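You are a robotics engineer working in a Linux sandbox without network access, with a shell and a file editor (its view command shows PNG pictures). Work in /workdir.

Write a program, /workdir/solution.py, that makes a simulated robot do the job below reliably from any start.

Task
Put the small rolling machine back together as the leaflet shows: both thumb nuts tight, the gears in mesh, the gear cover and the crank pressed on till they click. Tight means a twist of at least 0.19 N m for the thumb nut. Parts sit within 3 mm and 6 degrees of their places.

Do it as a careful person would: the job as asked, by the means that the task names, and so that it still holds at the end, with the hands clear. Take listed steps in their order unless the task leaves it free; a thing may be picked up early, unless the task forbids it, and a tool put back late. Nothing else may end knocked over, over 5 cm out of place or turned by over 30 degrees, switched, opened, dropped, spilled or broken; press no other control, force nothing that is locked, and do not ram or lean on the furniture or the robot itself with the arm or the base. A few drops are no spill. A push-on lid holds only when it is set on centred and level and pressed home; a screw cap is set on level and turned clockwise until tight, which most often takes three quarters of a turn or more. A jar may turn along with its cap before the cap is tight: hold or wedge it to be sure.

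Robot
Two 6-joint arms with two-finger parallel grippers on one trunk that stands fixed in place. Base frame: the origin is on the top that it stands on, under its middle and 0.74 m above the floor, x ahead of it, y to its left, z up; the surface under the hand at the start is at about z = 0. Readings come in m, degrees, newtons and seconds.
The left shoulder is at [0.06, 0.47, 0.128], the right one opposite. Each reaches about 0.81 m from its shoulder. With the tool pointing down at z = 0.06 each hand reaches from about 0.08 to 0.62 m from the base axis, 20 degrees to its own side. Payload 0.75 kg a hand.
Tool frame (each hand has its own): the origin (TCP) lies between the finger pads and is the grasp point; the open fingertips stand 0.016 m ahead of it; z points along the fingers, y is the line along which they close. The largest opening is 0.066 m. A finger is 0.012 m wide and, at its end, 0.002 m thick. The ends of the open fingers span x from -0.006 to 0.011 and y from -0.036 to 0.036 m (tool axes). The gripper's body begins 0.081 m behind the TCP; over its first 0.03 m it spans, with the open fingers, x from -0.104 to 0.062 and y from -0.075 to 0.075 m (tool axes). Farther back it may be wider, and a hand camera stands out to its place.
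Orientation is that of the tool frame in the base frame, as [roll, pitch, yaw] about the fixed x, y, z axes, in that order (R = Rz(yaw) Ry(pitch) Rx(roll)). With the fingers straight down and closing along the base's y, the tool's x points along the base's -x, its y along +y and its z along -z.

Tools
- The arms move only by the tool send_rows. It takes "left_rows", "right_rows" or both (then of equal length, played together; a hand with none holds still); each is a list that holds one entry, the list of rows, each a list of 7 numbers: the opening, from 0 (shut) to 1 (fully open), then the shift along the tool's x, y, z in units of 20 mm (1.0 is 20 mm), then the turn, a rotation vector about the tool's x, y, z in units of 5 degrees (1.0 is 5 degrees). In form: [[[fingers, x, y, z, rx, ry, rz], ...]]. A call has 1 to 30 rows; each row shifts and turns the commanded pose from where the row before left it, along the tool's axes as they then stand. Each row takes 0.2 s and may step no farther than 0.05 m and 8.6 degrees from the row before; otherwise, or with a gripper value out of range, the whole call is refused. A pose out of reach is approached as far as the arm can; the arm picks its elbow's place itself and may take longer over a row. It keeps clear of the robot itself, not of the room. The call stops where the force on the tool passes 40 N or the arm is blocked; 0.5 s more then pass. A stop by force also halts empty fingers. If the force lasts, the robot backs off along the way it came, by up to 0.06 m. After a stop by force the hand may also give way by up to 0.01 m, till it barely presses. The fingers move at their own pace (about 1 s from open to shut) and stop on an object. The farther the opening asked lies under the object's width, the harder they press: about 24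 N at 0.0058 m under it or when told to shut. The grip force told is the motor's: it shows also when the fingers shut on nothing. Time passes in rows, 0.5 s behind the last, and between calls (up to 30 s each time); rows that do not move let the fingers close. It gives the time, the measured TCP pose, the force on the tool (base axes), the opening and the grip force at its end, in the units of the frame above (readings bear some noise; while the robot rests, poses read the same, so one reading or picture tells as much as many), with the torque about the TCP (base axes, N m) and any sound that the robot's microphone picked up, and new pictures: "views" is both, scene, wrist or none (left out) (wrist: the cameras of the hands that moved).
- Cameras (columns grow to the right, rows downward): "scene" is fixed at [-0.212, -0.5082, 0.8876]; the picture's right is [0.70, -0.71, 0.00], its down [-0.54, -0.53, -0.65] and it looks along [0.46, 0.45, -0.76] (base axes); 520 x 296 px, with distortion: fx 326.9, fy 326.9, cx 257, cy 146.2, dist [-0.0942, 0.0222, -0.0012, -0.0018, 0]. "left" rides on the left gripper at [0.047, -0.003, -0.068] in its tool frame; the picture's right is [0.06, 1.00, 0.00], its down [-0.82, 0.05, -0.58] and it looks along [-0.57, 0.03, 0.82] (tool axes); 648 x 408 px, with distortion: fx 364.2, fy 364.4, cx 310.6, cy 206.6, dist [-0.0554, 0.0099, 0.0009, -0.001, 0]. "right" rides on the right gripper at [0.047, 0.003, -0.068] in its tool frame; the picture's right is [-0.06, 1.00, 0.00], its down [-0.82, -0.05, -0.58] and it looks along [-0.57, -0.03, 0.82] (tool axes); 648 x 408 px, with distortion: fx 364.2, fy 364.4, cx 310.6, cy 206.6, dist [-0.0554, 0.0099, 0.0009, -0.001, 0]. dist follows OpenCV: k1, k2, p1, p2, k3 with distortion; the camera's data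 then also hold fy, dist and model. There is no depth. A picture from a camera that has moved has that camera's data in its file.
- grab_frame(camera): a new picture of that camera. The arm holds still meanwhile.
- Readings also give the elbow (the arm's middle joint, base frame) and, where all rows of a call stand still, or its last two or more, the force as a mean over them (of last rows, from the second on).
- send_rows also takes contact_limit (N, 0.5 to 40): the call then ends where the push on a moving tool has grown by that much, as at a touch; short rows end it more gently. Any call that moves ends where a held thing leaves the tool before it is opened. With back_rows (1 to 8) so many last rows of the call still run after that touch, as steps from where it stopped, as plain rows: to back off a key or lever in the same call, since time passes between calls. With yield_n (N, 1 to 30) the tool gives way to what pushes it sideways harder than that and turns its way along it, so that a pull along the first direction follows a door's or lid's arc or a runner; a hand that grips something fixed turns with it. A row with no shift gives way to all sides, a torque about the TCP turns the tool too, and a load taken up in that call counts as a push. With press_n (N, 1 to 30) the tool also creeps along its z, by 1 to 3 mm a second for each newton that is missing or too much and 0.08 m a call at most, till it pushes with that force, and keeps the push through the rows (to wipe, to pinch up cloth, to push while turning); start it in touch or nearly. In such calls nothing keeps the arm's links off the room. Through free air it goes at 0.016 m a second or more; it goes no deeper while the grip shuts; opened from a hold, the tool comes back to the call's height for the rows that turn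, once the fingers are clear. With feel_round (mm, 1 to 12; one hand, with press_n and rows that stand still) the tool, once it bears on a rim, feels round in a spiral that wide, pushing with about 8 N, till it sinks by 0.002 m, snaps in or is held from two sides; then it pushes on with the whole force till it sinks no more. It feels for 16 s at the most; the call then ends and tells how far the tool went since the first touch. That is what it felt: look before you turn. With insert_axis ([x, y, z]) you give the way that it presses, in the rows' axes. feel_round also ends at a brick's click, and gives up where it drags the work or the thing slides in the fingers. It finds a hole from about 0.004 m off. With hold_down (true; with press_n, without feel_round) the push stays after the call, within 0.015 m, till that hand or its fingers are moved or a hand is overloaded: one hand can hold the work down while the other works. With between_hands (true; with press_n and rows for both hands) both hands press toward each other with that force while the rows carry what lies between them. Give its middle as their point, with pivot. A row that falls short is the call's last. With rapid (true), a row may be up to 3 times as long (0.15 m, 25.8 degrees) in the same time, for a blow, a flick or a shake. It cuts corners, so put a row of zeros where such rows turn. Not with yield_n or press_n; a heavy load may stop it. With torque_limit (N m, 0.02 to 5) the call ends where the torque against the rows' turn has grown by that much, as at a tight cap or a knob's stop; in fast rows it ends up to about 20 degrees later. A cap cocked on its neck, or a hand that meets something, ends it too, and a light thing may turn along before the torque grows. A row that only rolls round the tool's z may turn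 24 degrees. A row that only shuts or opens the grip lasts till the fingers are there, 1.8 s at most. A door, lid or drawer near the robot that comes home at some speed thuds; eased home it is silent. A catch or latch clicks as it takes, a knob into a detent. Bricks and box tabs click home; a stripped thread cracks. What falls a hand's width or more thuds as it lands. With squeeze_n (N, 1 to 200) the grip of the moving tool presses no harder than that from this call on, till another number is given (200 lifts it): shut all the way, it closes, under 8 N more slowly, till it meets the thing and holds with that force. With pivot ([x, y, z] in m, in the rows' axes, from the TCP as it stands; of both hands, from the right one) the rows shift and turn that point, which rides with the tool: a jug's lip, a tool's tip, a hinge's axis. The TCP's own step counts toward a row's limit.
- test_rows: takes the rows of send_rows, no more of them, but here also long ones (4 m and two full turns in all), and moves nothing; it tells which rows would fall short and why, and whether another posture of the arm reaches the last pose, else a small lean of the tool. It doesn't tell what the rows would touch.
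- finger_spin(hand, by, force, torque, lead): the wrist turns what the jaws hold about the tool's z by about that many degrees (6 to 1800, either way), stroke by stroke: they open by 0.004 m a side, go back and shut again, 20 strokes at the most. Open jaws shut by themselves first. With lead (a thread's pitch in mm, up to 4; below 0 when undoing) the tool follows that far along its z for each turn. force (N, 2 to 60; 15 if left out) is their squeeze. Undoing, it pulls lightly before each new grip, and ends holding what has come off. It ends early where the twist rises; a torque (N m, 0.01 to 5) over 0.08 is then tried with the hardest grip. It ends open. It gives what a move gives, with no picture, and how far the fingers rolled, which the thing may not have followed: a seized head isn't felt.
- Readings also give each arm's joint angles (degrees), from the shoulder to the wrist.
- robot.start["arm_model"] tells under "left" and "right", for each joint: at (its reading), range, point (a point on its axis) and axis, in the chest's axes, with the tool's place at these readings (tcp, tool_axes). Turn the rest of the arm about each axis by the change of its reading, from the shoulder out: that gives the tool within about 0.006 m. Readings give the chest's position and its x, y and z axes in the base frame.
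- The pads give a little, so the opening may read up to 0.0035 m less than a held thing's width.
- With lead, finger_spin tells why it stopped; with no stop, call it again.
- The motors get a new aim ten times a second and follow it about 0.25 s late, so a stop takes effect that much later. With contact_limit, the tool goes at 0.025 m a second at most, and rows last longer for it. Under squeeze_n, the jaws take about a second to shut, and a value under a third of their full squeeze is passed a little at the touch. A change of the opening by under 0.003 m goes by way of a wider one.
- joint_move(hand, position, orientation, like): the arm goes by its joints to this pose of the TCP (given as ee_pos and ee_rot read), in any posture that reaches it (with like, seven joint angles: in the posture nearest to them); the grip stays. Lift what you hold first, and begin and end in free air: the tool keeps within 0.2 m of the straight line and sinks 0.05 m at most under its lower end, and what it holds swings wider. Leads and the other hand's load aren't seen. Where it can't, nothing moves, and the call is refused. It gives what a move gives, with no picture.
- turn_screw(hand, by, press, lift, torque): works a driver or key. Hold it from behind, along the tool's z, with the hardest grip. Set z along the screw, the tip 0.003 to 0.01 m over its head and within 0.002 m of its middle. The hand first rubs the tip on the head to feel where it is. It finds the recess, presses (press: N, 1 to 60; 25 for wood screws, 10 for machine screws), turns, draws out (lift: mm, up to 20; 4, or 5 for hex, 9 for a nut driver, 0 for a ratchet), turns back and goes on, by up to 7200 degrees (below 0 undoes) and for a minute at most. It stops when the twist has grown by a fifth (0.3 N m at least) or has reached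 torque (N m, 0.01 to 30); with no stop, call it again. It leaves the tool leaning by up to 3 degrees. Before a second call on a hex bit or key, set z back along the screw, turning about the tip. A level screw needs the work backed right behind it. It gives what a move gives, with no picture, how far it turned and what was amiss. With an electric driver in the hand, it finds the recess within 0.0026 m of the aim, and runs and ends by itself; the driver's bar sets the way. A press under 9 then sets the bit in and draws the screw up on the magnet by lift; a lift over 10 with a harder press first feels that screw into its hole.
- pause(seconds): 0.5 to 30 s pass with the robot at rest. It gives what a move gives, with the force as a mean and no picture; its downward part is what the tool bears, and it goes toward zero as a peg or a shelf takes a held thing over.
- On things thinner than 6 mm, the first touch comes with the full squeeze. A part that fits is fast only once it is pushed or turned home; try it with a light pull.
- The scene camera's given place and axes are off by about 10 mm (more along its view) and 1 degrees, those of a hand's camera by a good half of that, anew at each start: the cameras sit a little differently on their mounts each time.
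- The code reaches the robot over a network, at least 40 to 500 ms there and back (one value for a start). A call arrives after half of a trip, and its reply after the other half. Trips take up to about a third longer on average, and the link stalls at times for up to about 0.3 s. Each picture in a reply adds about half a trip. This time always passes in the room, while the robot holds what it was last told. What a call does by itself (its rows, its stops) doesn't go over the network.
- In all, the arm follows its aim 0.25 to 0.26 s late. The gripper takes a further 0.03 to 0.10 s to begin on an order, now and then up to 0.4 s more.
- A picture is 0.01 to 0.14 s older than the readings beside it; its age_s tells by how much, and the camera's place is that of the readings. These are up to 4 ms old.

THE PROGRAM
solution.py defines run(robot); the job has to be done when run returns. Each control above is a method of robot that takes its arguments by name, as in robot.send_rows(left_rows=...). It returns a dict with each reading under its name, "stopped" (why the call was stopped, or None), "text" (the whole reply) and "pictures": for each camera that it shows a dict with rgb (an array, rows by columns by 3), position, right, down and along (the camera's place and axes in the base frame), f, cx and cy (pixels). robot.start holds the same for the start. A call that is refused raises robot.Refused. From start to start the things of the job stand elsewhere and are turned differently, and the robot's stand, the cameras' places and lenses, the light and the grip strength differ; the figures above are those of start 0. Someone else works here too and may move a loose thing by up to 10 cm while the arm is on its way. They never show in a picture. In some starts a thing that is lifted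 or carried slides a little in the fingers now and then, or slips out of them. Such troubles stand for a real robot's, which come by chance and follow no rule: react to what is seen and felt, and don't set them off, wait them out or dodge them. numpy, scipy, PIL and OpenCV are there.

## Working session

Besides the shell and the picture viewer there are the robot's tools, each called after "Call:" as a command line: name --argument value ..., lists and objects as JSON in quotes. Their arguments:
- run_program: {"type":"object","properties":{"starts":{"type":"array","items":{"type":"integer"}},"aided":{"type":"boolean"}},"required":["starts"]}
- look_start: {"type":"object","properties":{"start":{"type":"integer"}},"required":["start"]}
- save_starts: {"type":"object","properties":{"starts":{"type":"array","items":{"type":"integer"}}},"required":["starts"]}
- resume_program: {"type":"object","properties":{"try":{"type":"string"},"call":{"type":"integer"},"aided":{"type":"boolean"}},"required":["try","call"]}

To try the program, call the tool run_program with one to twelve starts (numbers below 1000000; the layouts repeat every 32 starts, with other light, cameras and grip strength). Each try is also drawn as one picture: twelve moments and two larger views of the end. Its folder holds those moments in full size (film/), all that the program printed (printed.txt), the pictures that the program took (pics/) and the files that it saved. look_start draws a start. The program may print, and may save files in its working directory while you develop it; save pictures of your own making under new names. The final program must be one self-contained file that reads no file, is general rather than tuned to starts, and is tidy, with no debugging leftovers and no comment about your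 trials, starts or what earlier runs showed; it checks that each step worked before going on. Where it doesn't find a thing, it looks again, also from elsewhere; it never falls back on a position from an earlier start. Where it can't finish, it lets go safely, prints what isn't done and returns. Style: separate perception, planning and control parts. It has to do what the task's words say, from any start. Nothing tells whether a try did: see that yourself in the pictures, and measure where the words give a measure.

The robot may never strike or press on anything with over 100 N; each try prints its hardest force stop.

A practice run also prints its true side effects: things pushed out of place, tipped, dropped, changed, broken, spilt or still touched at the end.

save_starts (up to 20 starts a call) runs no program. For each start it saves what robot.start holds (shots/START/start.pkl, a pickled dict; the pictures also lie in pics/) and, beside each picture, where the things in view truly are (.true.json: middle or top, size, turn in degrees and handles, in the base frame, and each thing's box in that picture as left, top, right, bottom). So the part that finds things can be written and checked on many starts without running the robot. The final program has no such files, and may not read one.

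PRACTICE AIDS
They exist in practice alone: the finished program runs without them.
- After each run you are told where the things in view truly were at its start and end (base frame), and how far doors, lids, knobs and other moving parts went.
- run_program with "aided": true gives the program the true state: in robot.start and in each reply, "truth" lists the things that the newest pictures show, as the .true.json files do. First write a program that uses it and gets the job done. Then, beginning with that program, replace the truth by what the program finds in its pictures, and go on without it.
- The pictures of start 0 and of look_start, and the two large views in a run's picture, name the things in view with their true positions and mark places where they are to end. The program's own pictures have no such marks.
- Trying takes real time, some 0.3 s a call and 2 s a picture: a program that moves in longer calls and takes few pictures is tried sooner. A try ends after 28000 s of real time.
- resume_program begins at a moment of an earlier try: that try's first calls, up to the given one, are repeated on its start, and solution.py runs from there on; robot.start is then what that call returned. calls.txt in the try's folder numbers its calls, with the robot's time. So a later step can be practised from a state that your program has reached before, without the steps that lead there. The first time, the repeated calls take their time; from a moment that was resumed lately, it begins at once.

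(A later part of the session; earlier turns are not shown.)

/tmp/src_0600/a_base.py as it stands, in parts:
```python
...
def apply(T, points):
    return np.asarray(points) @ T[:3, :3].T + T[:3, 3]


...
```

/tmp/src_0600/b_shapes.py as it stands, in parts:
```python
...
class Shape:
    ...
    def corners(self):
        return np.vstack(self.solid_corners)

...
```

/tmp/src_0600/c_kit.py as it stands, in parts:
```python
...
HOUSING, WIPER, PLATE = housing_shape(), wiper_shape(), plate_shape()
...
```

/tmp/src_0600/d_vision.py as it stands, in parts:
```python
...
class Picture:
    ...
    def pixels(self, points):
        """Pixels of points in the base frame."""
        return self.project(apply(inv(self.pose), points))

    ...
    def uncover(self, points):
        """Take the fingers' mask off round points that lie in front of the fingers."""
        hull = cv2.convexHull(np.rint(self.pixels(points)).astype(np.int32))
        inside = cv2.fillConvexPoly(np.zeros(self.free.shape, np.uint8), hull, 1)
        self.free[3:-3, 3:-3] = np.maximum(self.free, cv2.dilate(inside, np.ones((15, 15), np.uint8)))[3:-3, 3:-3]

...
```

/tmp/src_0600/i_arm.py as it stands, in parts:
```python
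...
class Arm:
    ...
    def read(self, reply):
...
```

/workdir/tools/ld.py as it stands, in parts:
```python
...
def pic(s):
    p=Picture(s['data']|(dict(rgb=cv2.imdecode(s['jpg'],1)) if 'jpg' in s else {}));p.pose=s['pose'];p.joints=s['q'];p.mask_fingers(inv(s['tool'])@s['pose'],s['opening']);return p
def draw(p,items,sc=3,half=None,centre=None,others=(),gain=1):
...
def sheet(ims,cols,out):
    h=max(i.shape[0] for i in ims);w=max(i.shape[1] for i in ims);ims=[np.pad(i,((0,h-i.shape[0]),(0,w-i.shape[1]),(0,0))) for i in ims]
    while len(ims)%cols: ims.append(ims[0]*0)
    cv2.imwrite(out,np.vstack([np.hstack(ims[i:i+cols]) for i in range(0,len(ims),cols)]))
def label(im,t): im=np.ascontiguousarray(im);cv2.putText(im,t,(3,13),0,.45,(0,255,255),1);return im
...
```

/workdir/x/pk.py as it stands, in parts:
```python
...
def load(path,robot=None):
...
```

```bash
cd /workdir; cat src/d_vision.py | sed -n 1,260p
```

```text
# ---------------------------------------------------------------------------
# Perception: fitting a shape to a picture
# ---------------------------------------------------------------------------

LINEAR = ((np.arange(256) / 255) ** 2.2).astype(np.float32)


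def sample(image, pixels):
    pixels = np.ascontiguousarray(pixels, np.float32)
    return cv2.remap(image, pixels, None, cv2.INTER_LINEAR, borderMode=cv2.BORDER_REPLICATE)


def edge_channels(gx, gy, weight):
    """Edge directions from colour gradients: two channels regardless of sign, two with it."""
    def total(image):
        return image[..., 0] + image[..., 1] + image[..., 2]
    xx, yy = total(gx * gx), total(gy * gy)
    plain, signed = weight / (xx + yy + 20.0 ** 2), weight / np.sqrt(3 * (xx + yy + 40.0 ** 2))
    return np.dstack([(xx - yy) * plain, 2 * total(gx * gy) * plain, total(gx) * signed, total(gy) * signed])


def balanced(light):
    """A picture with the exposure and the colour cast taken out, by the table that fills much of it."""
    colours = light[::4, ::4].reshape(-1, 3) + 1e-3
    level = max(np.percentile(colours[:, 1], 65), 0.01)
    casts, cast = np.log(colours[:, ::2] / colours[:, 1:2]) - TABLE_TINT, np.zeros(2)
    for _ in range(2):
        table = np.all(np.abs(casts - cast) < 0.35, 1) & (colours[:, 1] > 0.3 * level)
        cast = np.median(casts[table], 0) if table.mean() > 0.15 else cast
    return light * np.float32(0.25 / level * np.exp([-cast[0], 0, -cast[1]]))


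class Picture:
    """A picture in linear light with its lens, and where the camera stood."""

    def __init__(self, data):
        self.rgb = np.asarray(data["rgb"], np.uint8)
        self.light = balanced(cv2.GaussianBlur(LINEAR[self.rgb], (0, 0), 0.6))
        self.size = np.array(self.rgb.shape[1::-1])
        self.focal = np.array([data["f"], data.get("fy", data["f"])])
        self.centre = np.array([data["cx"], data["cy"]])
        self.lens = np.array(data.get("dist", np.zeros(5)), float)
        u, _, v = np.linalg.svd(np.c_[data["right"], data["down"], data["along"]])
        self.pose = pose(u @ v, data["position"])
        self.free = np.zeros(self.rgb.shape[:2], np.float32)
        self.free[3:-3, 3:-3] = 1
        self.joints = None

    def project(self, points):
        """Pixels of points in the camera's frame."""
        depth = np.maximum(points[..., 2], 0.004)
        x, y = points[..., 0] / depth, points[..., 1] / depth
        r = np.minimum(x * x + y * y, 2)
        k1, k2, p1, p2, k3 = self.lens
        bent = np.stack([x * k + 2 * p1 * x * y + p2 * (r + 2 * x * x),
                         y * k + 2 * p2 * x * y + p1 * (r + 2 * y * y)], -1)
        return bent * self.focal + self.centre

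    def pixels(self, points):
        """Pixels of points in the base frame."""
        return self.project(apply(inv(self.pose), points))

    def shows(self, points):
        local = apply(inv(self.pose), np.atleast_2d(points))
        return (sample(self.free, self.project(local)[None])[0] > 0.99) & (local[:, 2] > 0.5 * norm(local))

    def mask_fingers(self, mount, opening):
        outline = np.array([[30, 70, -36], [30, 14, -36], [15.9, 17.4, -20], [8.9, 2.1, 15.5], [8.7, 0, 16],
                            [-1.2, 0, 16], [-25.5, 6.7, -50.3]]) * MM + opening / 2 * Y
        covered = np.zeros(self.free.shape, np.uint8)
        for side in (1, -1):
            pixels = self.project(apply(inv(mount), outline * [1, side, 1]))
            border = self.centre[0] + side * 2000
            polygon = np.vstack([pixels, [[pixels[-1, 0], 900], [border, 900], [border, pixels[0, 1]]]])
            cv2.fillPoly(covered, [np.clip(polygon, -3000, 3000).astype(np.int32)], 1)
        self.free[cv2.dilate(covered, np.ones((7, 7), np.uint8)) > 0] = 0

    def uncover(self, points):
        """Take the fingers' mask off round points that lie in front of the fingers."""
        hull = cv2.convexHull(np.rint(self.pixels(points)).astype(np.int32))
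        inside = cv2.fillConvexPoly(np.zeros(self.free.shape, np.uint8), hull, 1)
        self.free[3:-3, 3:-3] = np.maximum(self.free, cv2.dilate(inside, np.ones((15, 15), np.uint8)))[3:-3, 3:-3]

    @cached_property
    def colours(self):
        """Where the picture shows bare wood, blue and black."""
        red, green, blue = cv2.split(cv2.GaussianBlur(self.light, (0, 0), 1.0) + 1e-3)
        red, blue = np.log(red / green), np.log(blue / green)
        masks = {"wood": (blue > -1.7) & (blue < -0.4) & (red > -0.25) & (red < 0.5) & (green > 0.03),
                 "blue": (blue > 0.45) & (blue - red > 1.0), "black": (green < 0.07) & (blue > -0.7) & (blue < 0.45)}
        return {name: mask & (self.free > 0) for name, mask in masks.items()}

    def look_up(self, mask, points):
        """For a sheet of points: 1 where they fall on a mask, and 1 where they are in view."""
        local = apply(inv(self.pose), points).astype(np.float32)
        pixels, ahead = self.project(local), local[..., 2] > 0.5 * norm(local)
        return sample(np.float32(mask), pixels) * ahead, sample(self.free, pixels) * ahead

    @lru_cache(6)
    def edge_map(self, blur):
        if blur:
            return cv2.GaussianBlur(self.edge_map(0), (0, 0), blur) * np.float32(np.hypot(1, blur / 1.5))
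        tone = np.sqrt(self.light) * 255
        return edge_channels(cv2.Sobel(tone, -1, 1, 0) / 4, cv2.Sobel(tone, -1, 0, 1) / 4, self.free)

    def find_edges(self, pixels, normals, signs, reach):
        """How far along its normal each pixel is from the likeliest edge, and that edge's strength."""
        half = np.ceil(reach.max()) + 2
        steps = np.arange(-half - 1, half + 1.1, 0.5)
        along = normals[:, ::-1] * [1, -1]
        line = pixels[:, None] + steps[None, :, None] * normals[:, None]
        light = sum(sample(self.light, line + k * along[:, None]) for k in (-1, 0, 1)) / 3
        tone = np.sqrt(light) * 255
        change, steps = tone[:, 4:] - tone[:, :-4], steps[2:-2]
        strength = norm(change) * (change.sum(2) * signs[:, None] >= 0)
        peaks = np.zeros_like(strength)
        peaks[:, 1:-1] = strength[:, 1:-1] * (strength[:, 1:-1] >= np.maximum(strength[:, :-2], strength[:, 2:]))
        liking = np.minimum(peaks, 50 + 0.1 * peaks) * np.exp(-(steps / reach[:, None]) ** 2)
        liking *= np.abs(steps) <= reach[:, None] + 0.25
        rows, best = np.arange(len(pixels)), liking.argmax(1)
        slope = norm(light[:, 4:] - light[:, :-4])
        near = np.clip(best[:, None] + np.arange(-2, 3), 1, len(steps) - 2)
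        top = near[rows, slope[rows[:, None], near].argmax(1)]
        a, b, c = slope[rows, top - 1], slope[rows, top], slope[rows, top + 1]
        offset = steps[top] + 0.5 * np.clip(0.5 * (a - c) / np.minimum(a - 2 * b + c, -1e-9), -1, 1)
        return offset, peaks[rows, best] * (liking[rows, best] > 0)


@dataclass
class Fit:
    pose: np.ndarray        # of the thing, in the base frame
    information: np.ndarray  # what the edges tell of a twist in the thing's frame
    spread: np.ndarray      # root of the twist's covariance afterwards
    support: float          # share of the edge points in view that lie on an edge
    count: int              # edge points in view
    evidence: float = 0.0   # length of outline that lies on an edge, less the length that does not


def spread_about(pivot, *values):
    """Root of a twist's covariance: so many mm along, and degrees about, axes through a pivot."""
    T = pivot if np.ndim(pivot) == 2 else pose(p=pivot)
    R, p = T[:3, :3], T[:3, 3]
    return np.block([[R, np.cross(p, R.T).T], [np.zeros((3, 3)), R]]) * sigmas(*values)


def visible_edges(picture, shape, T, others):
    eye = picture.pose[:3, 3]
    own_eye = apply(inv(T), eye)
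    points, tangents, signs = shape.edges(own_eye)
    seen = ~shape.hides(points, own_eye, -0.35 * MM)
    if shape is WIPER:
        # The edges of a face that is seen edge-on would be drawn to those in front of them.
        seen &= ~shape.hides(points + 0.02 * unit(own_eye - points), own_eye, 0.35 * MM)
    for other in others:
        seen &= ~other.hides(apply(T, points), eye)
    return points[seen], tangents[seen], signs[seen]


def linearise(picture, T, points, tangents):
    """Pixels, edge normals, and how a twist of the thing moves each pixel along its normal."""
    to_camera = inv(picture.pose) @ T
    pixels = picture.project(apply(to_camera, points))
    moves = np.stack([picture.project(apply(to_camera, points + 1e-5 * e)) - pixels for e in (X, Y, Z)], 1) / 1e-5
    along = unit(np.einsum("nk,nkc->nc", tangents, moves))
    normals = along[:, ::-1] * [-1, 1]
    slopes = np.einsum("nkc,nc->nk", moves, normals)
    return pixels, normals, np.hstack([slopes, np.cross(points, slopes)])


def search(picture, shape, T, spread, others):
    """The best pose within the spread, by annealing a cloud of poses on the edge map."""
    rng = np.random.default_rng(0)
    points, tangents, signs = visible_edges(picture, shape, T, others)
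    near = norm((picture.pixels(apply(T, points)) - picture.centre) / picture.size) < 0.8
    chosen = rng.permutation(np.flatnonzero(near))[:220]
    if len(chosen) < 8:
        return np.zeros(spread.shape[1])
    points, tangents, signs = points[chosen], tangents[chosen], signs[chosen]
    _, normals, J = linearise(picture, T, points, tangents)
    J = J @ spread
    wobble = np.sqrt(np.mean((J * J).sum(1)))
    if wobble < 0.7:
        return np.zeros(spread.shape[1])
    nx, ny = normals.T
    plain = signs == 0
    wanted = np.c_[(nx * nx - ny * ny) * plain, 2 * nx * ny * plain, nx * signs, ny * signs].astype(np.float32)
    to_camera = inv(picture.pose) @ T

    def scores(cloud, blur):
        twists = cloud @ spread.T
        R = (to_camera[:3, :3] @ Rotation.from_rotvec(twists[:, 3:]).as_matrix()).astype(np.float32)
        moved = points.astype(np.float32) @ R.transpose(0, 2, 1)
        moved += apply(to_camera, twists[:, :3])[:, None].astype(np.float32)
        found = np.einsum("snc,nc->sn", sample(picture.edge_map(blur), picture.project(moved)), wanted)
        return np.minimum(found, 0.9).mean(1) - 0.003 * (cloud * cloud).sum(1)

    blurs = [b for b in (8, 4, 2) if b < wobble / 2] + [1, 1]
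    cloud = rng.normal(size=(3000 if wobble > 4 else 800, spread.shape[1])) * 1.2
    cloud[0] = 0
    for blur in blurs:
        root = np.linalg.cholesky(np.linalg.inv(np.eye(J.shape[1]) + J.T @ J / len(J) / (0.6 * blur) ** 2))
        for keep in (40, 15):
            elite = cloud[np.argsort(-scores(cloud, blur))[:keep]]
            cloud = np.vstack([elite, np.repeat(elite, 400 // keep, 0)])
            cloud[keep:] += rng.normal(size=cloud[keep:].shape) @ root.T * rng.uniform(0.2, 1, (len(cloud) - keep, 1))
    return cloud[np.argmax(scores(cloud, 1))]


def locate(picture, shape, guess, spread, others=()):
    """Fit a shape to a picture, from a guess of its pose and the spread of that guess."""
    k = spread.shape[1]
    z = search(picture, shape, guess, spread, others)
    for reach in (3.0, 2.0, 1.5, 1.5):
        T = guess @ twist(spread @ z)
        points, tangents, signs = visible_edges(picture, shape, T, others)
        seen = picture.shows(apply(T, points)) if len(points) else np.zeros(0, bool)
        if seen.sum() < 8:
            return Fit(guess, np.zeros((6, 6)), spread, 0.0, int(seen.sum()))
        pixels, normals, J = linearise(picture, T, points[seen], tangents[seen])
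        offset, strength = picture.find_edges(pixels, normals, signs[seen], np.full(len(pixels), reach))
        share = np.clip(cKDTree(pixels).query(pixels, 2)[0][:, 1] / 1.5, 0.05, 1)
        trust = share * strength ** 2 / (strength ** 2 + 14.0 ** 2) / 0.45 ** 2
        A, step = J @ spread, np.zeros(k)
        for _ in range(5):
            miss = offset - A @ step
            weight = trust / (1 + (miss / (0.35 * reach)) ** 2) ** 2
            H = A.T @ (A * weight[:, None]) + np.eye(k)
            step = np.linalg.solve(H, A.T @ (weight * offset) - z)
        z = z + step
    hits = (np.abs(miss) < 0.9) * np.minimum(strength / 16, 1)
    after = spread @ np.linalg.cholesky(np.linalg.inv(H))
    return Fit(guess @ twist(spread @ z), J.T @ (J * weight[:, None]), after, share @ hits / share.sum(), len(pixels),
               share @ (1.5 * hits - 0.5))


def track(picture, shape, guess, tight, wide, others=()):
    """Fit a shape that has most likely stayed where it was, but may have moved."""
    best = locate(picture, shape, guess, tight, others)
    for _ in range(3):
        moved = locate(picture, shape, best.pose, wide, others)
        if moved.evidence < best.evidence + 0.08 * abs(best.evidence) + 3:
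            break
        best = moved
    return best


def doubt_left(picture, thing, spread, point, others):
    """How far sideways a point of a thing would still be in doubt after a fit, and from how many edge points."""
    points, tangents, _ = visible_edges(picture, thing.shape, thing.pose, others)
    seen = picture.shows(apply(thing.pose, points)) if len(points) else []
    if np.sum(seen) >= 8:
        A = linearise(picture, thing.pose, points[seen], tangents[seen])[2] @ spread / 1.5
        spread = spread @ np.linalg.cholesky(np.linalg.inv(A.T @ A + np.eye(A.shape[1])))
    return np.linalg.norm((spread[:3].T + np.cross(spread[3:].T, point))[:, :2]), np.sum(seen)


# ---------------------------------------------------------------------------
```

```bash
cd /workdir; cat tools/fits.py; python tools/fits.py 054_start34 2 3 110 43 44 46 50
```

```text
# fits.py run cols scale half idx...   (idx: n or a-b)
exec(open('/workdir/tools/ld.py').read())
S=pickle.load(open(glob.glob('/workdir/runs/'+sys.argv[1])[0]+'/shots.pkl','rb'));ims=[]
idx=[i for a in sys.argv[5:] for i in (range(int(a.split('-')[0]),int(a.split('-')[1])+1) if '-' in a else [int(a)]) if i<len(S)]
for i in idx:
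    s=S[i];p=pic(s);half=int(sys.argv[4]);sc=float(sys.argv[3])
    im=draw(p,[(SHAPES[n],T,[Thing(SHAPES[a],b) for a,b in o]) for n,g,T,sp,o in s["fits"]],sc,half or None,gain=1.2)
    ims.append(label(im,f"{i} n{s['n']} {s['tag']}"))
sheet(ims,int(sys.argv[2]),'/workdir/v/a.png')
```

View /workdir/v/a.png

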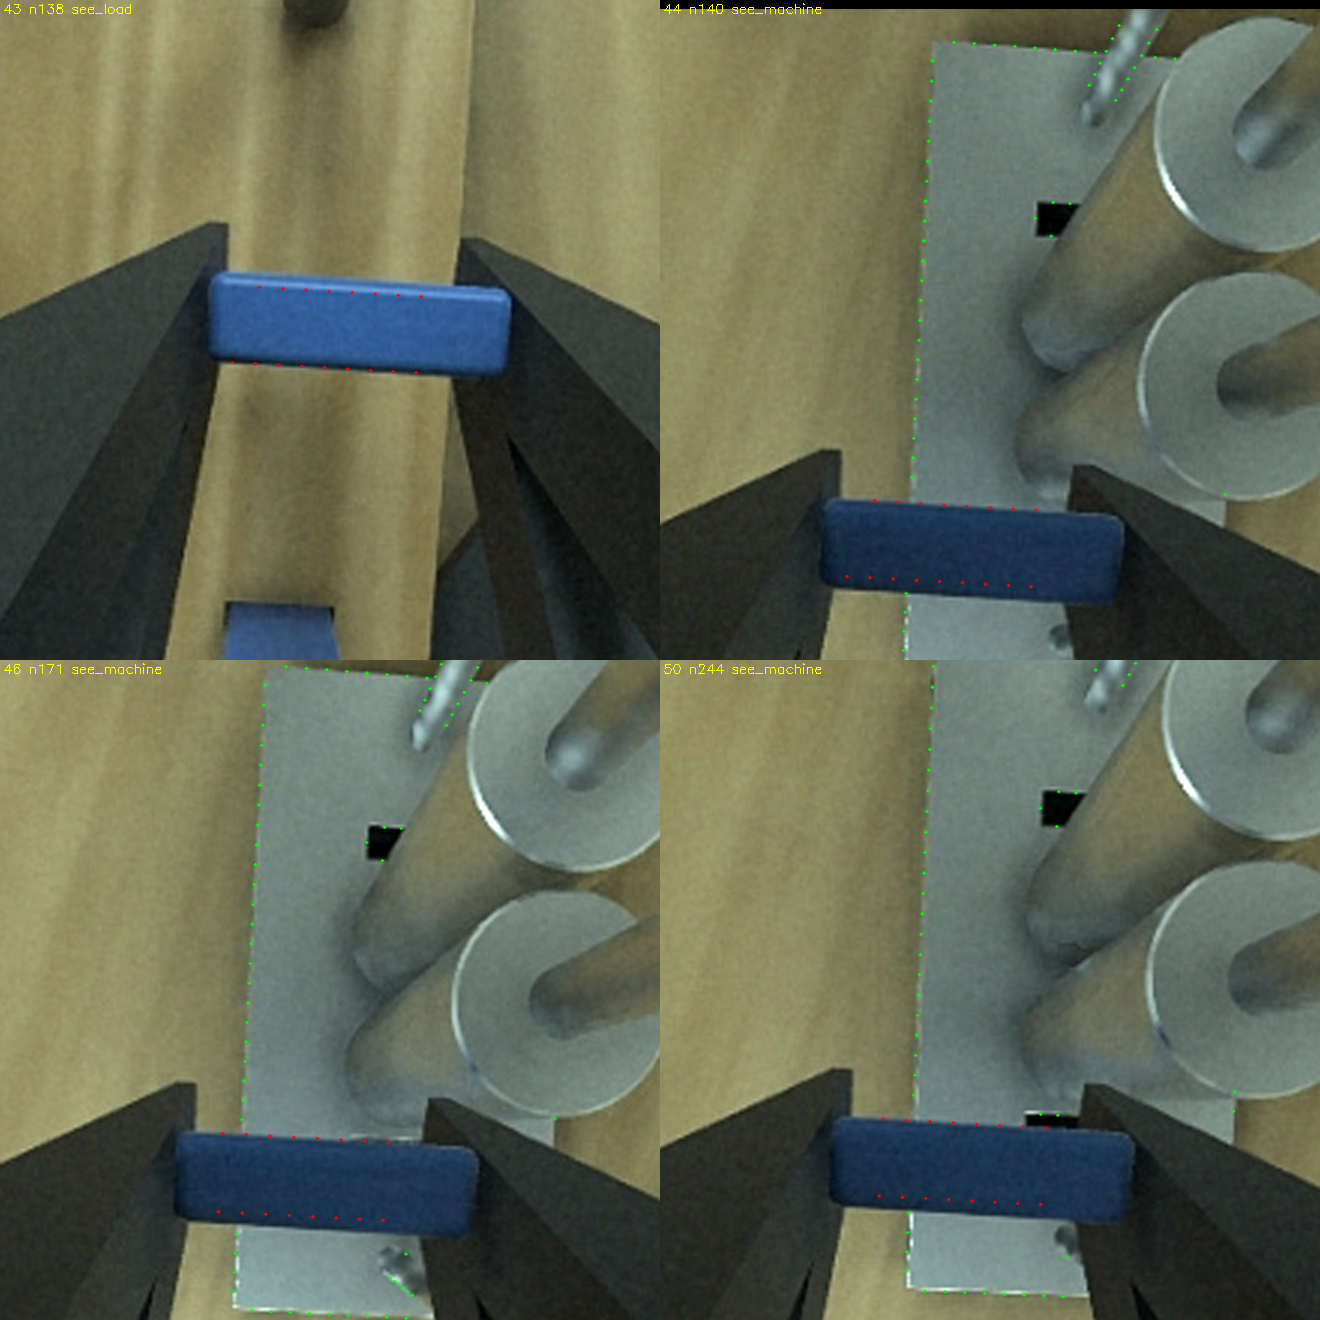

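```bash
cd /workdir; grep -v confirm runs/054_start67/log.txt | awk '/STATE step 3 /,/STATE step 4 /' | cut -c1-130 > /tmp/l.txt; head -42 /tmp/l.txt; echo ...; grep -E "see_load" /tmp/l.txt | awk '{print $3,$7,$8,$9,$10,$11,$12,$13,$14,$15}' | sed -n '5,60p' | paste - - - | cut -c1-170; tail -32 /tmp/l.txt
```

```text
161 STATE step 3 blue wiper clock 320 wall 232 cpu 30
161 plans blue wiper ['1.2', 'inf']
164    loc 46 sees blue wiper 0.66 119 [-1.1 -4.1 -0.2 -1.4  0.3  0.1]
167    loc 47 sees blue wiper 0.86 93 [ 0.5 -2.3 -0.2 -0.9  0.3  0.3]
170 pick left blue wiper tilt 9 lean 0 [ 0.06 -0.74  0.36  0.17  0.04 -0.1 ] open 0.019 24.3 [1.6 0.3 1.8]
172    trk 48 see_load blue wiper 0.96 95 [-1.   0.6 -1.9  0.4  0.8 -0.2]
172 inspection [-21.55 -21.32  55.  ] cost 2.39
175    trk 49 see_load blue wiper 0.76 96 [ 0.  -0.2 -0.4 -0.2  0.1 -0. ]
175    trk 49 see_machine machine3 0.86 106 [ 0.4 -0.8  0.9 -0.2 -0.1  0. ]
183    hover [ 0.85  0.22 29.11 -0.05 -0.07 -0.14] [ 0.  -0.6 -1. ]
184    PECK 26 [-1.28  1.41 22.93  0.06  0.11 -0.04] [-0.4 -1.4  0.6]
185    on [-1.32  1.5  22.54  0.17  0.22  0.04] [ 0.8 -0.9  6.6]
186    on [-5.27  4.64 22.28  0.95  1.   -0.22] [ 1.   2.6 16.7]
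190    hover [-0.26 -0.59 28.73 -0.05  0.03 -0.05] [ 0.2  0.2 -0.6]
191    PECK 26 [-0.01 -0.35 22.44 -0.14  0.01 -0.21] [ 0.5 -0.2  1.1]
192    on [-1.1   1.13 21.93  0.16  0.2  -0.27] [0.4 0.6 9.7]
193    on [-4.81  2.57 21.54  0.46  0.9  -0.35] [ 0.5  2.4 16.1]
194 inspection [-35.33 -35.43  25.  ] cost 2.38
196    trk 50 see_load blue wiper 0.89 94 [ 7.7 -2.7  0.4 -1.5 -4.2 -0.1]
196    trk 50 see_machine machine3 0.76 99 [ 0.4 -0.2  1.1 -0.1 -0.2  0.1]
199    hover [-0.22  0.53 28.55 -0.24 -0.06  1.15] [0.2 0.  0.4]
200    PECK 26 [ 0.24  1.14 24.08  0.15 -0.08  0.91] [-0.1 -0.6  0.6]
201    on [-0.49  1.93 21.88  0.34  0.11  0.74] [0.1 2.1 9.1]
202    on [-4.32  3.03 21.51  0.73  0.82  0.82] [ 0.5  2.3 16.8]
205    hover [-0.42  0.59 29.22  0.25  0.12 -0.98] [ 0.3 -0.5 -1.1]
206    PECK 26 [ 0.28  0.65 22.31 -0.04 -0.11 -1.19] [-0.3 -0.2  1.2]
207    on [ 0.08  1.72 21.5   0.27  0.01 -0.87] [ 0.9 -0.7  1.9]
208    on [-4.29  3.08 21.37  0.56  0.9  -1.17] [ 0.2  2.9 15.3]
211    trk 51 see_load blue wiper 0.58 46 [-0.8 -0.  -0.3  0.  -0.  -0.1]
211    trk 51 see_machine machine3 0.85 72 [ 0.1  0.3  0.4 -0.1  0.   0.1]
216    hover [-0.06  0.21 29.48  0.05  0.05 -0.07] [ 0.6  0.3 -0.5]
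217    PECK 26 [ 0.28  1.1  21.73  0.04 -0.1  -0.46] [ 0.3 -0.5  1.7]
218    on [ 0.22  1.2  21.34  0.05 -0.09 -0.26] [-0.5  0.2  5.8]
219    on [-4.08  2.66 20.99  0.44  0.73 -0.19] [ 1.4  0.8 14.2]
223    hover [-0.81  0.5  29.    0.04  0.15 -0.08] [-0.4 -0.5 -0.2]
224    PECK 26 [-0.63  1.58 21.77  0.05  0.03 -0.06] [-0.3  0.   0.8]
225    on [-0.92  2.48 21.46  0.25  0.12 -0.21] [-0.4 -0.7  1. ]
226    on [-3.92  3.75 20.43  0.63  0.62 -0.23] [ 1.6  1.2 14.7]
229    trk 52 see_load blue wiper 0.46 54 [-0.8 -0.  -0.5  0.  -0.1 -0. ]
229    trk 52 see_machine machine3 0.8 72 [-0.3 -0.2  0.6 -0.1  0.   0. ]
232    hover [ 0.53 -0.34 29.91 -0.04  0.   -0.07] [ 0.2 -0.8  2.1]
233    PECK 26 [-1.03 -0.83 23.17  0.06  0.29 -0.08] [-0.7 -1.8  1.6]
...
52 0.46 54 [-0.8 -0. -0.5 0. -0.1 -0. ]	53 0.49 54 [ 3.2 -0.1 1.9 -0.1 -2.3 -0.2]	54 0.49 54 [-0.5 -0. 0.2 0. -0. 0. ]
55 0.67 60 [17. 0.4 1.8 0.2 -8.2 0.9] 	56 0.55 50 [-1. 0.1 0.8 -0. -0. -0. ]	57 0.66 44 [ 3.8 -0.1 1.4 0.1 -2.7 -0.4]
58 0.56 50 [-0.3 -0. -0.2 0. 0. -0. ]	59 0.67 50 [-0.4 0. 1.5 0. -0.1 -0.1] 	60 0.59 52 [ 2.8 -0.1 -1.1 -0.1 -1.3 0.2]
61 0.55 58 [-0.8 -0. 0.4 0. 0.1 0. ]	62 0.66 58 [ 1.4 -0.2 0.5 -0.2 -0.4 1.1]	63 0.62 50 [-5.9 0.1 0.6 0.1 2.7 0.6] 
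64 0.63 48 [-5.4 0.2 0.6 0.2 3.2 -0.6] 	65 0.78 44 [ 6. -0.1 0.7 -0.2 -2.1 -0.6]	66 0.71 48 [ 5.4 0. 0.6 -0. -3.1 -0.3]
67 0.72 46 [-1.2 0. 0.1 0. -0.2 -0.1] 	68 0.6 50 [ 2.1 -0.2 0.4 0.1 -0.8 -0.	69 0.73 64 [-0.2 -0.1 1.7 0.1 0. 0.1] 
70 0.93 42 [-7.3 -0.1 -0.3 -0.4 4.7 1. ]	71 0.5 103 [ 2.9 0.2 -0.7 0.5 0. -0.2]	72 0.55 101 [-0.8 0.1 -0.1 0. 0.3 -0. ]
73 0.59 104 [ 0.2 0.1 -0.2 0. -0.1 -0.	74 0.59 104 [ 0.1 0.1 0.1 0. -0. -0.	75 0.61 104 [ 0.1 0.1 -0.1 0.1 -0.1 -0.
76 0.59 104 [-0. 0.1 -0.1 0. 0. -0. ]	77 0.57 103 [-0. 0.1 0.2 0. 0. -0. ]	78 0.63 103 [ 0.1 0.1 0. 0. -0. -0.
79 0.57 103 [-0. 0.1 0.1 0.1 0. -0. ]	80 0.6 103 [-0.3 0.1 -0.2 0.1 0.2 0. ]	81 0.63 105 [ 0.3 0.1 0.1 0. -0.1 -0.
82 0.6 103 [ 0. 0.1 -0. 0. -0. -0.	83 0.59 103 [ 0. 0.1 -0.1 0. 0. -0.1]	84 0.6 102 [-0. 0.1 0.1 0. 0. -0.1] 
85 0.56 103 [ 0.2 0.1 -0.2 0.1 -0. -0.	86 0.58 104 [-0. 0.1 -0.1 0. 0. -0. ]	87 0.6 100 [ 0. 0.1 0.1 0. -0. -0.
88 0.59 101 [ 0.1 0.1 -0.2 0. -0. -0.	89 0.62 101 [ 0. 0.1 -0. 0. -0. -0.	90 0.59 102 [ 0.2 0.1 -0.1 0. -0. -0.
91 0.59 101 [ 0.8 0.1 -0. 0.1 -0.5 -0.	92 0.65 90 [ 0.6 0.1 0.2 0.1 -0.3 -0.	93 0.64 89 [ 0.1 0.1 0.1 0. -0. -0.
94 0.68 88 [ 0.3 0. -0.2 0. -0.1 -0.	95 0.74 90 [ 0. -0. -1. 0.1 0. -0.1]	96 0.76 84 [ 0.2 0. -0.3 0. -0.1 -0.1]
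97 0.7 82 [ 0.1 0. 0.1 0. -0.1 -0.	98 0.72 86 [-0.1 0. -0.2 0. 0.1 0. ]	99 0.75 86 [-0. 0. -0.1 0. 0. 0. ]
100 0.76 110 [-0.8 0.2 -0.1 0.1 0.5 0.1] 	111 0.91 41 [-0.1 -0.3 -0.4 -0.1 0.1 0. ]	112 0.91 41 [ 0.1 -0. -0.2 -0. -0. 0.
1069    PECK 26 [-5.04 -1.27 23.61 -0.21 -0.05 -1.98] [0.4 0.1 4.8]
1070    on [-5.16 -1.51 23.38 -0.31 -0.05 -1.85] [-0.2  0.6 12.2]
1076    hover [ 3.89 -3.96 29.61 -0.1   0.06  0.05] [-0.9 -0.2  0.7]
1077    PECK 26 [ 4.18 -7.71 28.8  -0.75 -0.    0.01] [-0.6 -0.4 16.8]
1078 NOTE Trouble('the blue wiper does not go in') @ pass_gate:2726 < run:2641 < set_in:2952
1080    trk 100 see_load blue wiper 0.76 110 [-0.8  0.2 -0.1  0.1  0.5  0.1]
1086 put left blue wiper tilt 23 lean 0 [350.08 439.52  60.  ]
1087 plans blue wiper ['1.2', 'inf']
1090    loc 101 sees blue wiper 0.19 147 [ 5.5 -3.8  0.1 -0.3 -0.2 -0.5]
1092    loc 102 sees blue wiper 0.22 148 [ 20.6 -15.3   0.1   0.4  -0.4  18.2]
1094    loc 103 sees blue wiper 0.49 121 [-11.7  35.4  -0.2   6.5  -2.2 -14.7]
1094 MISSING blue wiper
1104 EXAMINED blue wiper 3 0.91 [249.7  505.62  -3.43  25.42  94.79  -1.34] [ 366.22  465.79   -0.08 -117.87   20.03  118.38]
1104 FOUND blue wiper [309.14 484.29   2.55] lean 90
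1104 plans blue wiper ['4.9', 'inf']
1107    loc 109 sees blue wiper 0.73 132 [1.4 0.3 0.  0.2 0.  0.3]
1110    loc 110 sees blue wiper 0.77 75 [ 2.  -0.3  0.4 -0.3  0.1 -0.1]
1114 pick left blue wiper tilt 30 lean 90 [-0.69  0.    0.21 -0.01 -0.03  0.47] open 0.0188 24.0 [ 2.5 -0.1  1.3]
1116    trk 111 see_load blue wiper 0.91 41 [-0.1 -0.3 -0.4 -0.1  0.1  0. ]
1116 inspection [ -0.05 -29.98  25.  ] cost 10.00
1118    trk 112 see_load blue wiper 0.91 41 [ 0.1 -0.  -0.2 -0.  -0.   0. ]
1118    trk 112 see_machine machine3 0.66 31 [ 0.   0.3  1.5  0.   0.1 -0.1]
1126    hover [ 0.1   0.85 28.69  0.08 -0.06  0.12] [ 1.4 -0.7 -0.4]
1127    PECK 26 [ 2.78 -0.3  24.79  0.28 -0.74 -0.12] [-0.8  1.   6.6]
1128    on [ 1.01 -0.97 18.66 -0.1  -0.3  -0.11] [-0.8 -1.8  1.6]
1129    on [ 0.6  -0.79 13.55 -0.04 -0.18 -0.09] [ 0.3 -1.9  1. ]
1130    seat 3 [ 2.72 -1.55 13.01 -0.28 -0.66 -0.07] [-0.6  1.5  6.4]
1137    trk 113 see_machine machine3 0.87 216 [-0.2  0.2  0.2 -0.2  0.2  0. ]
1137 CHECK blue wiper 0.75 [-0.49 -0.18 -2.08  1.18 -0.1   2.28] 118
1140    trk 114 see_machine machine4 0.89 220 [-0.5 -0.6  0.5 -0.2  0.2  0. ]
1140 CHECK blue wiper 0.73 [-0.52 -0.14 -2.69  1.52 -0.09  1.93] 118
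1140 STATE step 4 spacer tube clock 1982 wall 1536 cpu 158
```

```bash
cd /workdir; cat > tools/pecks.py <<'EOF'
# statistics of pecks: pecks.py run-globs
import sys,glob,re,numpy as np,collections
np.set_printoptions(precision=1,suppress=True,linewidth=200)
def nums(s): return [float(x) for x in re.findall(r'-?\d+\.?\d*',s)]
G=collections.defaultdict(list);SEAT=collections.defaultdict(list);W=[]
for g in sys.argv[1:]:
  for d in sorted(glob.glob('/workdir/runs/'+g+'*')):
    try: L=open(d+'/log.txt').read().split('\n')
    except: continue
    step=None;cur=None;tilt=None;dz=0
    for l in L:
        m=re.match(r'\d+ STATE step (\d+) (\w+ ?\w*) clock',l)
        if m: step=(int(m[1]),m[2]);first=True;P=[];seated=False
        m=re.match(r'\d+ pick \w+ .* tilt (-?\d+)',l)
        if m: tilt=int(m[1]);dz=[]
        m=re.match(r'\d+ +trk \d+ see_load .*? ([\d.]+) (\d+) \[(.*)\]',l)
        if m and float(m[1])>.45 and isinstance(dz,list): dz.append(nums(m[3])[2])
        m=re.match(r'\d+ +(hover|PECK (\d+)|on|seat \d+) \[(.*?)\] \[(.*?)\]',l)
        if not m or not step: continue
        v=nums(m[3]);f=nums(m[4])
        if m[1]=='hover': cur=dict(run=d[14:],step=step,h=v,st=[],tilt=tilt,dz=list(dz),n=len(P));P.append(cur)
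        elif m[2]: cur['gate']=int(m[2]);cur['st'].append(v[:3]+f[2:]);G[step[1],cur['gate']].append(cur);cur['all']=P
        elif m[1]=='on': cur['st'].append(v[:3]+f[2:])
        elif not seated: seated=True;cur['seat']=v[2];SEAT[step[1]].append(v[2])
for k,C in G.items():
    ok=[c for c in C if c is c['all'][-1] or c['all'][c['n']+1].get('gate')!=c['gate']]
    firsts=[c for c in C if c['n']==0 or c['all'][c['n']-1].get('gate')!=c['gate']]
    miss=[c for c in firsts if not any(c is o for o in ok)]
    print(k,'n',len(firsts),'missed first',len(miss),'contact',np.array([c['st'][-1][2]-k[1] for c in miss]))
    for i,a in enumerate((3.5,6.5,11.5)):
        x=np.array([c['st'][i][2:] for c in ok if len(c['st'])>i])
        if len(x)>3: print('     stage',i,'lag',np.percentile(x[:,0]-k[1]+a,[0,5,50,95,100]),'F',np.percentile(x[:,1],[0,50,95,100]))
    if k[0]=='blue wiper':
        for c in firsts: print('       ',c['run'],c['step'][0],'tilt',c['tilt'],'pecks',len(c['all']),'dz',np.array(c['dz']),'hover',np.array(c['h'][:3]),np.array(c['st'][0]),'seat',c['all'][-1].get('seat')) if len(c['all'])>1 else 0
for k,v in SEAT.items(): print('seat',k,np.percentile(v,[0,10,50,90,100]))
EOF
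python tools/pecks.py 050 053 054
```

```text
('long roller', 26) n 24 missed first 4 contact [-0.5 -0.9 -0.5  0.2]
     stage 0 lag [-1.3 -1.1  0.6  2.6  3.7] F [-1.7 -0.1  1.5  3. ]
     stage 1 lag [-1.8 -0.9  0.7  2.6  3.4] F [-1.5 -0.6 -0.1  0.3]
     stage 2 lag [-0.3 -0.1  0.9  3.   3.7] F [-1.6  0.2  3.8  5. ]
('short roller', 26) n 24 missed first 2 contact [ 0.6 -6.4]
     stage 0 lag [-1.5 -1.2  0.4  2.9  4.3] F [-1.9 -0.6  0.5  2. ]
     stage 1 lag [-1.9 -1.7  0.5  2.8  3.5] F [-1.8 -0.5  0.4  0.5]
     stage 2 lag [0.2 0.2 1.4 3.1 4.4] F [-0.9  0.8  7.5  7.8]
('blue wiper', 26) n 47 missed first 16 contact [-2.9 -2.3 -2.4 -0.4 -1.9 -2.8 -5.2 -2.  -2.2 -1.8 -2.7 -2.1 -2.2 -0.8 -3.7 -3.3]
     stage 0 lag [-1.5 -0.7  0.8  1.9  2.6] F [-0.2  1.3  4.9  7. ]
     stage 1 lag [-2.2 -1.2  0.7  2.1  2.7] F [-0.7  1.   1.8  4.8]
     stage 2 lag [-2.3 -1.4  0.8  2.   2.5] F [-0.2  1.1  2.   4. ]
        050_start25 2 tilt 9 pecks 2 dz [-1.3  0.2] hover [ 0.   0.7 29.6] [ 0.7  0.8 23.1  2.4] seat 12.87
        050_start26 3 tilt 41 pecks 2 dz [-0.1  0.2] hover [-0.   0.5 28.3] [-1.4 -0.3 23.9  3.7] seat 11.88
        050_start28 2 tilt 9 pecks 5 dz [-1.2 -0. ] hover [ 0.6 -0.  30.3] [ 0.7  0.2 24.4  3.5] seat 12.45
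        050_start30 3 tilt 9 pecks 9 dz [-1.  -0.2] hover [-0.2  0.8 29.5] [ 1.   0.9 25.6  8.9] seat 12.55
        050_start31 3 tilt 18 pecks 8 dz [-1.  -0.4] hover [ 0.2 -0.6 28.9] [ 0.3  1.5 24.1  7.7] seat 12.25
        053_start13 2 tilt 9 pecks 2 dz [-1.6 -0.3] hover [-0.9  0.1 29.3] [-1.4 -0.4 23.7  0.8] seat 11.79
        053_start13 3 tilt 9 pecks 2 dz [-1.7 -2.3] hover [-0.8  0.5 30.1] [ 1.   1.9 24.   0.7] seat 12.58
        053_start14 3 tilt 9 pecks 2 dz [-0.8  0.2] hover [-1.  -0.1 27.8] [-0.1  1.7 24.6 -1. ] seat 12.61
        053_start33 2 tilt 18 pecks 2 dz [-2.5  0.1] hover [-0.5 -0.3 27.8] [ 1.5  0.2 24.3  0.3] seat 12.15
        053_start34 2 tilt 31 pecks 58 dz [-0.4 -0.1] hover [-0.   0.6 29.6] [-0.1  0.6 24.2  9. ] seat 11.84
        053_start83 2 tilt 9 pecks 2 dz [ 0.  -0.1] hover [-0.1  0.8 29.1] [-1.1 -1.7 23.4  2.1] seat 11.79
        054_start33 3 tilt -18 pecks 5 dz [-0.1  0.2] hover [-0.4 -0.2 29.4] [ 0.5  0.5 24.4  4.6] seat 13.05
        054_start34 2 tilt 30 pecks 79 dz [-1.3  0.1] hover [ 0.  -0.5 27.2] [ 1.1  0.1 23.9  2.4] seat 14.23
        054_start66 2 tilt 30 pecks 98 dz [0.3 0.1] hover [ 0.2 -0.5 29.9] [ 0.8 -0.5 25.2  3.5] seat 12.88
        054_start67 3 tilt 9 pecks 117 dz [-1.9 -0.4] hover [ 0.8  0.2 29.1] [-1.3  1.4 22.9  0.6] seat 13.01
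        054_start68 3 tilt 9 pecks 2 dz [-0.5 -2.1] hover [-0.1 -0.4 28.7] [-0.1  0.7 23.1  0.7] seat 12.0
('spacer tube', 156) n 46 missed first 2 contact [-1.  -6.9]
     stage 0 lag [-4.2 -3.2 -0.3  1.8  2. ] F [-0.7  1.6  3.1  3.9]
     stage 1 lag [-3.3 -3.  -0.3  2.   2.8] F [-0.2  1.5  2.1  2.5]
     stage 2 lag [-4.7 -3.2 -0.5  1.8  2.4] F [0.  1.4 2.4 2.9]
('spacer tube', 140) n 46 missed first 0 contact []
     stage 0 lag [-6.  -3.2 -0.2  2.2  2.9] F [0.  1.1 2.3 2.9]
     stage 1 lag [-4.6 -3.2 -0.4  1.6  3.4] F [-2.2  1.2  2.1  2.5]
     stage 2 lag [-5.  -3.7 -0.8  1.3  2.2] F [0.2 1.4 2.3 2.4]
('side plate', 183) n 23 missed first 0 contact []
     stage 0 lag [-5.9 -4.1  0.   2.   2.9] F [-1.   0.   0.9  1.3]
     stage 1 lag [-5.4 -4.1  0.1  1.7  2.1] F [-2.4  0.   1.   1.2]
     stage 2 lag [-4.9 -4.4  0.2  1.8  2.2] F [-1.   0.   1.2  1.5]
('side plate', 167) n 23 missed first 0 contact []
     stage 0 lag [-5.6 -4.6  0.3  2.   3.7] F [-2.   0.3  0.7  0.7]
     stage 1 lag [-3.8 -3.2  0.2  1.5  1.6] F [-2.4 -0.1  0.9  2.2]
('side plate', 156) n 23 missed first 2 contact [-2.9  0.1]
     stage 0 lag [-4.6 -1.5  0.4  2.4  2.7] F [-1.3  0.1  2.1  3. ]
     stage 1 lag [-5.2 -3.   0.3  2.1  2.2] F [-0.9  0.2  1.3  2.7]
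     stage 2 lag [-4.3 -2.6  1.2  2.5  2.9] F [-1.2  0.2  1.1  3. ]
('side plate', 140) n 23 missed first 8 contact [ 0.3 -1.6  0.7 -1.7  1.4  0.6 -0.4  1.6]
     stage 0 lag [-0.3 -0.2  1.3  3.5  3.9] F [-0.8  1.5  4.9  6.9]
     stage 1 lag [1.7 1.8 3.  4.8 4.8] F [-2.6  6.5 10.4 10.6]
('nylon bush', 183) n 23 missed first 1 contact [-1.9]
     stage 0 lag [-1.5 -1.3  0.1  1.3  1.7] F [0.  1.  2.2 2.4]
     stage 1 lag [-1.9 -1.5  0.   1.8  2.1] F [-0.4  1.1  1.7  1.9]
     stage 2 lag [-2.1 -2.  -0.2  1.9  2.4] F [-0.3  1.2  1.7  2.2]
('nylon bush', 142) n 46 missed first 6 contact [-1.1 -0.3 -1.6  0.  -0.9 -0.9]
     stage 0 lag [-2.7 -1.9  0.6  1.9  2.5] F [0.  0.9 1.8 3.8]
     stage 1 lag [-0.6  0.   0.9  2.8  3.3] F [-0.8  1.6  6.4  7.9]
('nylon bush', 167) n 23 missed first 0 contact []
     stage 0 lag [-2.9 -2.2  0.1  2.1  2.3] F [0.  1.4 2.1 2.3]
     stage 1 lag [-3.3 -2.9 -0.4  2.1  2.5] F [-0.4  0.7  1.6  1.7]
     stage 2 lag [-2.3 -2.2  0.5  2.8  3.2] F [-0.2  1.   1.9  2.1]
('thumb nut', 156) n 46 missed first 5 contact [-0.8 -0.9 -2.2 -3.  -2.3]
     stage 0 lag [-4.1 -2.6  0.6  2.3  4. ] F [-0.2  0.9  3.4  5. ]
     stage 1 lag [-2.6 -1.3  0.5  3.   3.3] F [-0.6  0.9  1.8  2.4]
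('brass gear', 183) n 22 missed first 0 contact []
     stage 0 lag [-2.4 -2.2  0.3  1.9  2.5] F [-0.3  0.6  2.   2. ]
     stage 1 lag [-3.4 -2.5  0.4  2.5  2.9] F [-0.1  0.8  1.3  1.5]
     stage 2 lag [-1.5 -0.8  0.9  2.3  3.7] F [-0.7  0.7  1.6  1.6]
('brass gear', 167) n 22 missed first 0 contact []
     stage 0 lag [-3.8 -1.3  0.6  2.3  4.5] F [-0.6  0.9  1.5  1.7]
     stage 1 lag [-2.8 -1.2  0.7  1.5  2. ] F [-0.8  0.8  1.4  1.8]
('brass gear', 160) n 22 missed first 0 contact []
     stage 0 lag [-3.1 -2.5  0.5  1.8  3. ] F [-0.4  0.8  1.5  2. ]
     stage 1 lag [-3.5 -1.6  0.6  1.8  2.9] F [-0.9  0.8  1.7  2. ]
('gear cover', 160) n 22 missed first 0 contact []
     stage 0 lag [-2.2 -1.5  0.3  2.1  2.5] F [0.2 0.8 1.3 1.6]
     stage 1 lag [-2.5 -2.1  0.6  2.5  3.4] F [-1.1  0.8  1.5  1.9]
     stage 2 lag [-2.1 -2.   0.1  1.6  1.9] F [-0.1  0.8  1.3  1.4]
('crank', 183) n 21 missed first 2 contact [-4.9 -4. ]
     stage 0 lag [-1.9 -1.8  0.2  1.3  1.5] F [-1.3  0.4  1.1  1.2]
     stage 1 lag [-2.4 -1.6 -0.3  1.9  2.9] F [-0.2  0.3  1.1  2.9]
     stage 2 lag [-2.  -1.1  0.3  3.2  3.6] F [-0.4  0.9  1.7  1.9]
seat long roller [13.8 14.2 14.5 15.2 15.5]
seat short roller [14.4 14.8 15.5 16.2 16.6]
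seat blue wiper [10.6 11.7 12.4 13.5 15.1]
seat spacer tube [24.5 24.9 25.6 26.6 29. ]
seat side plate [135.2 135.5 136.6 138.2 138.3]
seat nylon bush [134.3 135.1 135.8 136.3 136.9]
seat thumb nut [145.9 146.4 147.2 148.  149.9]
seat brass gear [147.7 148.5 149.3 149.9 151.2]
seat gear cover [140.9 141.2 141.9 142.6 143.8]
seat crank [164.4 165.6 168.2 169.8 170.2]
```

```bash
cd /workdir; grep -h "CHECK blue" runs/05[034]*/log.txt | python -c "
import sys,re,numpy as np
v=np.array([[float(x) for x in re.findall(r'-?\d+\.?\d*',l.split('[')[1].split(']')[0])] for l in sys.stdin]);print(len(v),np.percentile(v,[10,50,90],axis=0))"
cat > /tmp/d.py <<'EOF'
exec(open('/workdir/tools/ld.py').read())
S=pickle.load(open('runs/054_start67/shots.pkl','rb'))
print([t for t in S[47]['truth'] if 'wiper' in t['name']][0])
ims=[]
for r,i in (('054_start67',48),('054_start67',49),('054_start33',49),('054_start70',44)):
    S=pickle.load(open(f'runs/{r}/shots.pkl','rb'))
    i=[s['i'] for s in S if any(f[0]=='blue wiper' for f in s['fits']) and s['tag'] in('see_load','see_machine') and s['opening']<.03 and s['i']>=i][0]
    s=S[i];p=pic(s);n,g,T,sp,o=s['fits'][0];p.uncover(apply(T,WIPER.corners[WIPER.corners[:,2]>0]))
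    ims.append(label(draw(p,[(WIPER,T,[])],5,70,p.pixels(apply(T,[0,0,.1])),gain=1.5),f'{r} {i}'))
sheet(ims,2,'v/a.png')
EOF
python /tmp/d.py
```

```text
145 [[-0.456 -0.298 -1.756 -0.798 -0.812 -2.304]
 [ 0.12   0.02  -0.02   0.19   0.    -0.19 ]
 [ 0.452  0.336  1.56   1.176  0.816  2.2  ]]
{'name': 'blue wiper', 'centre': [0.204, 0.421, 0.066], 'size': [0.006, 0.02, 0.12], 'yaw': -99.0, 'tilt': 0, 'foot_top_z': [0.006, 0.126]}
```

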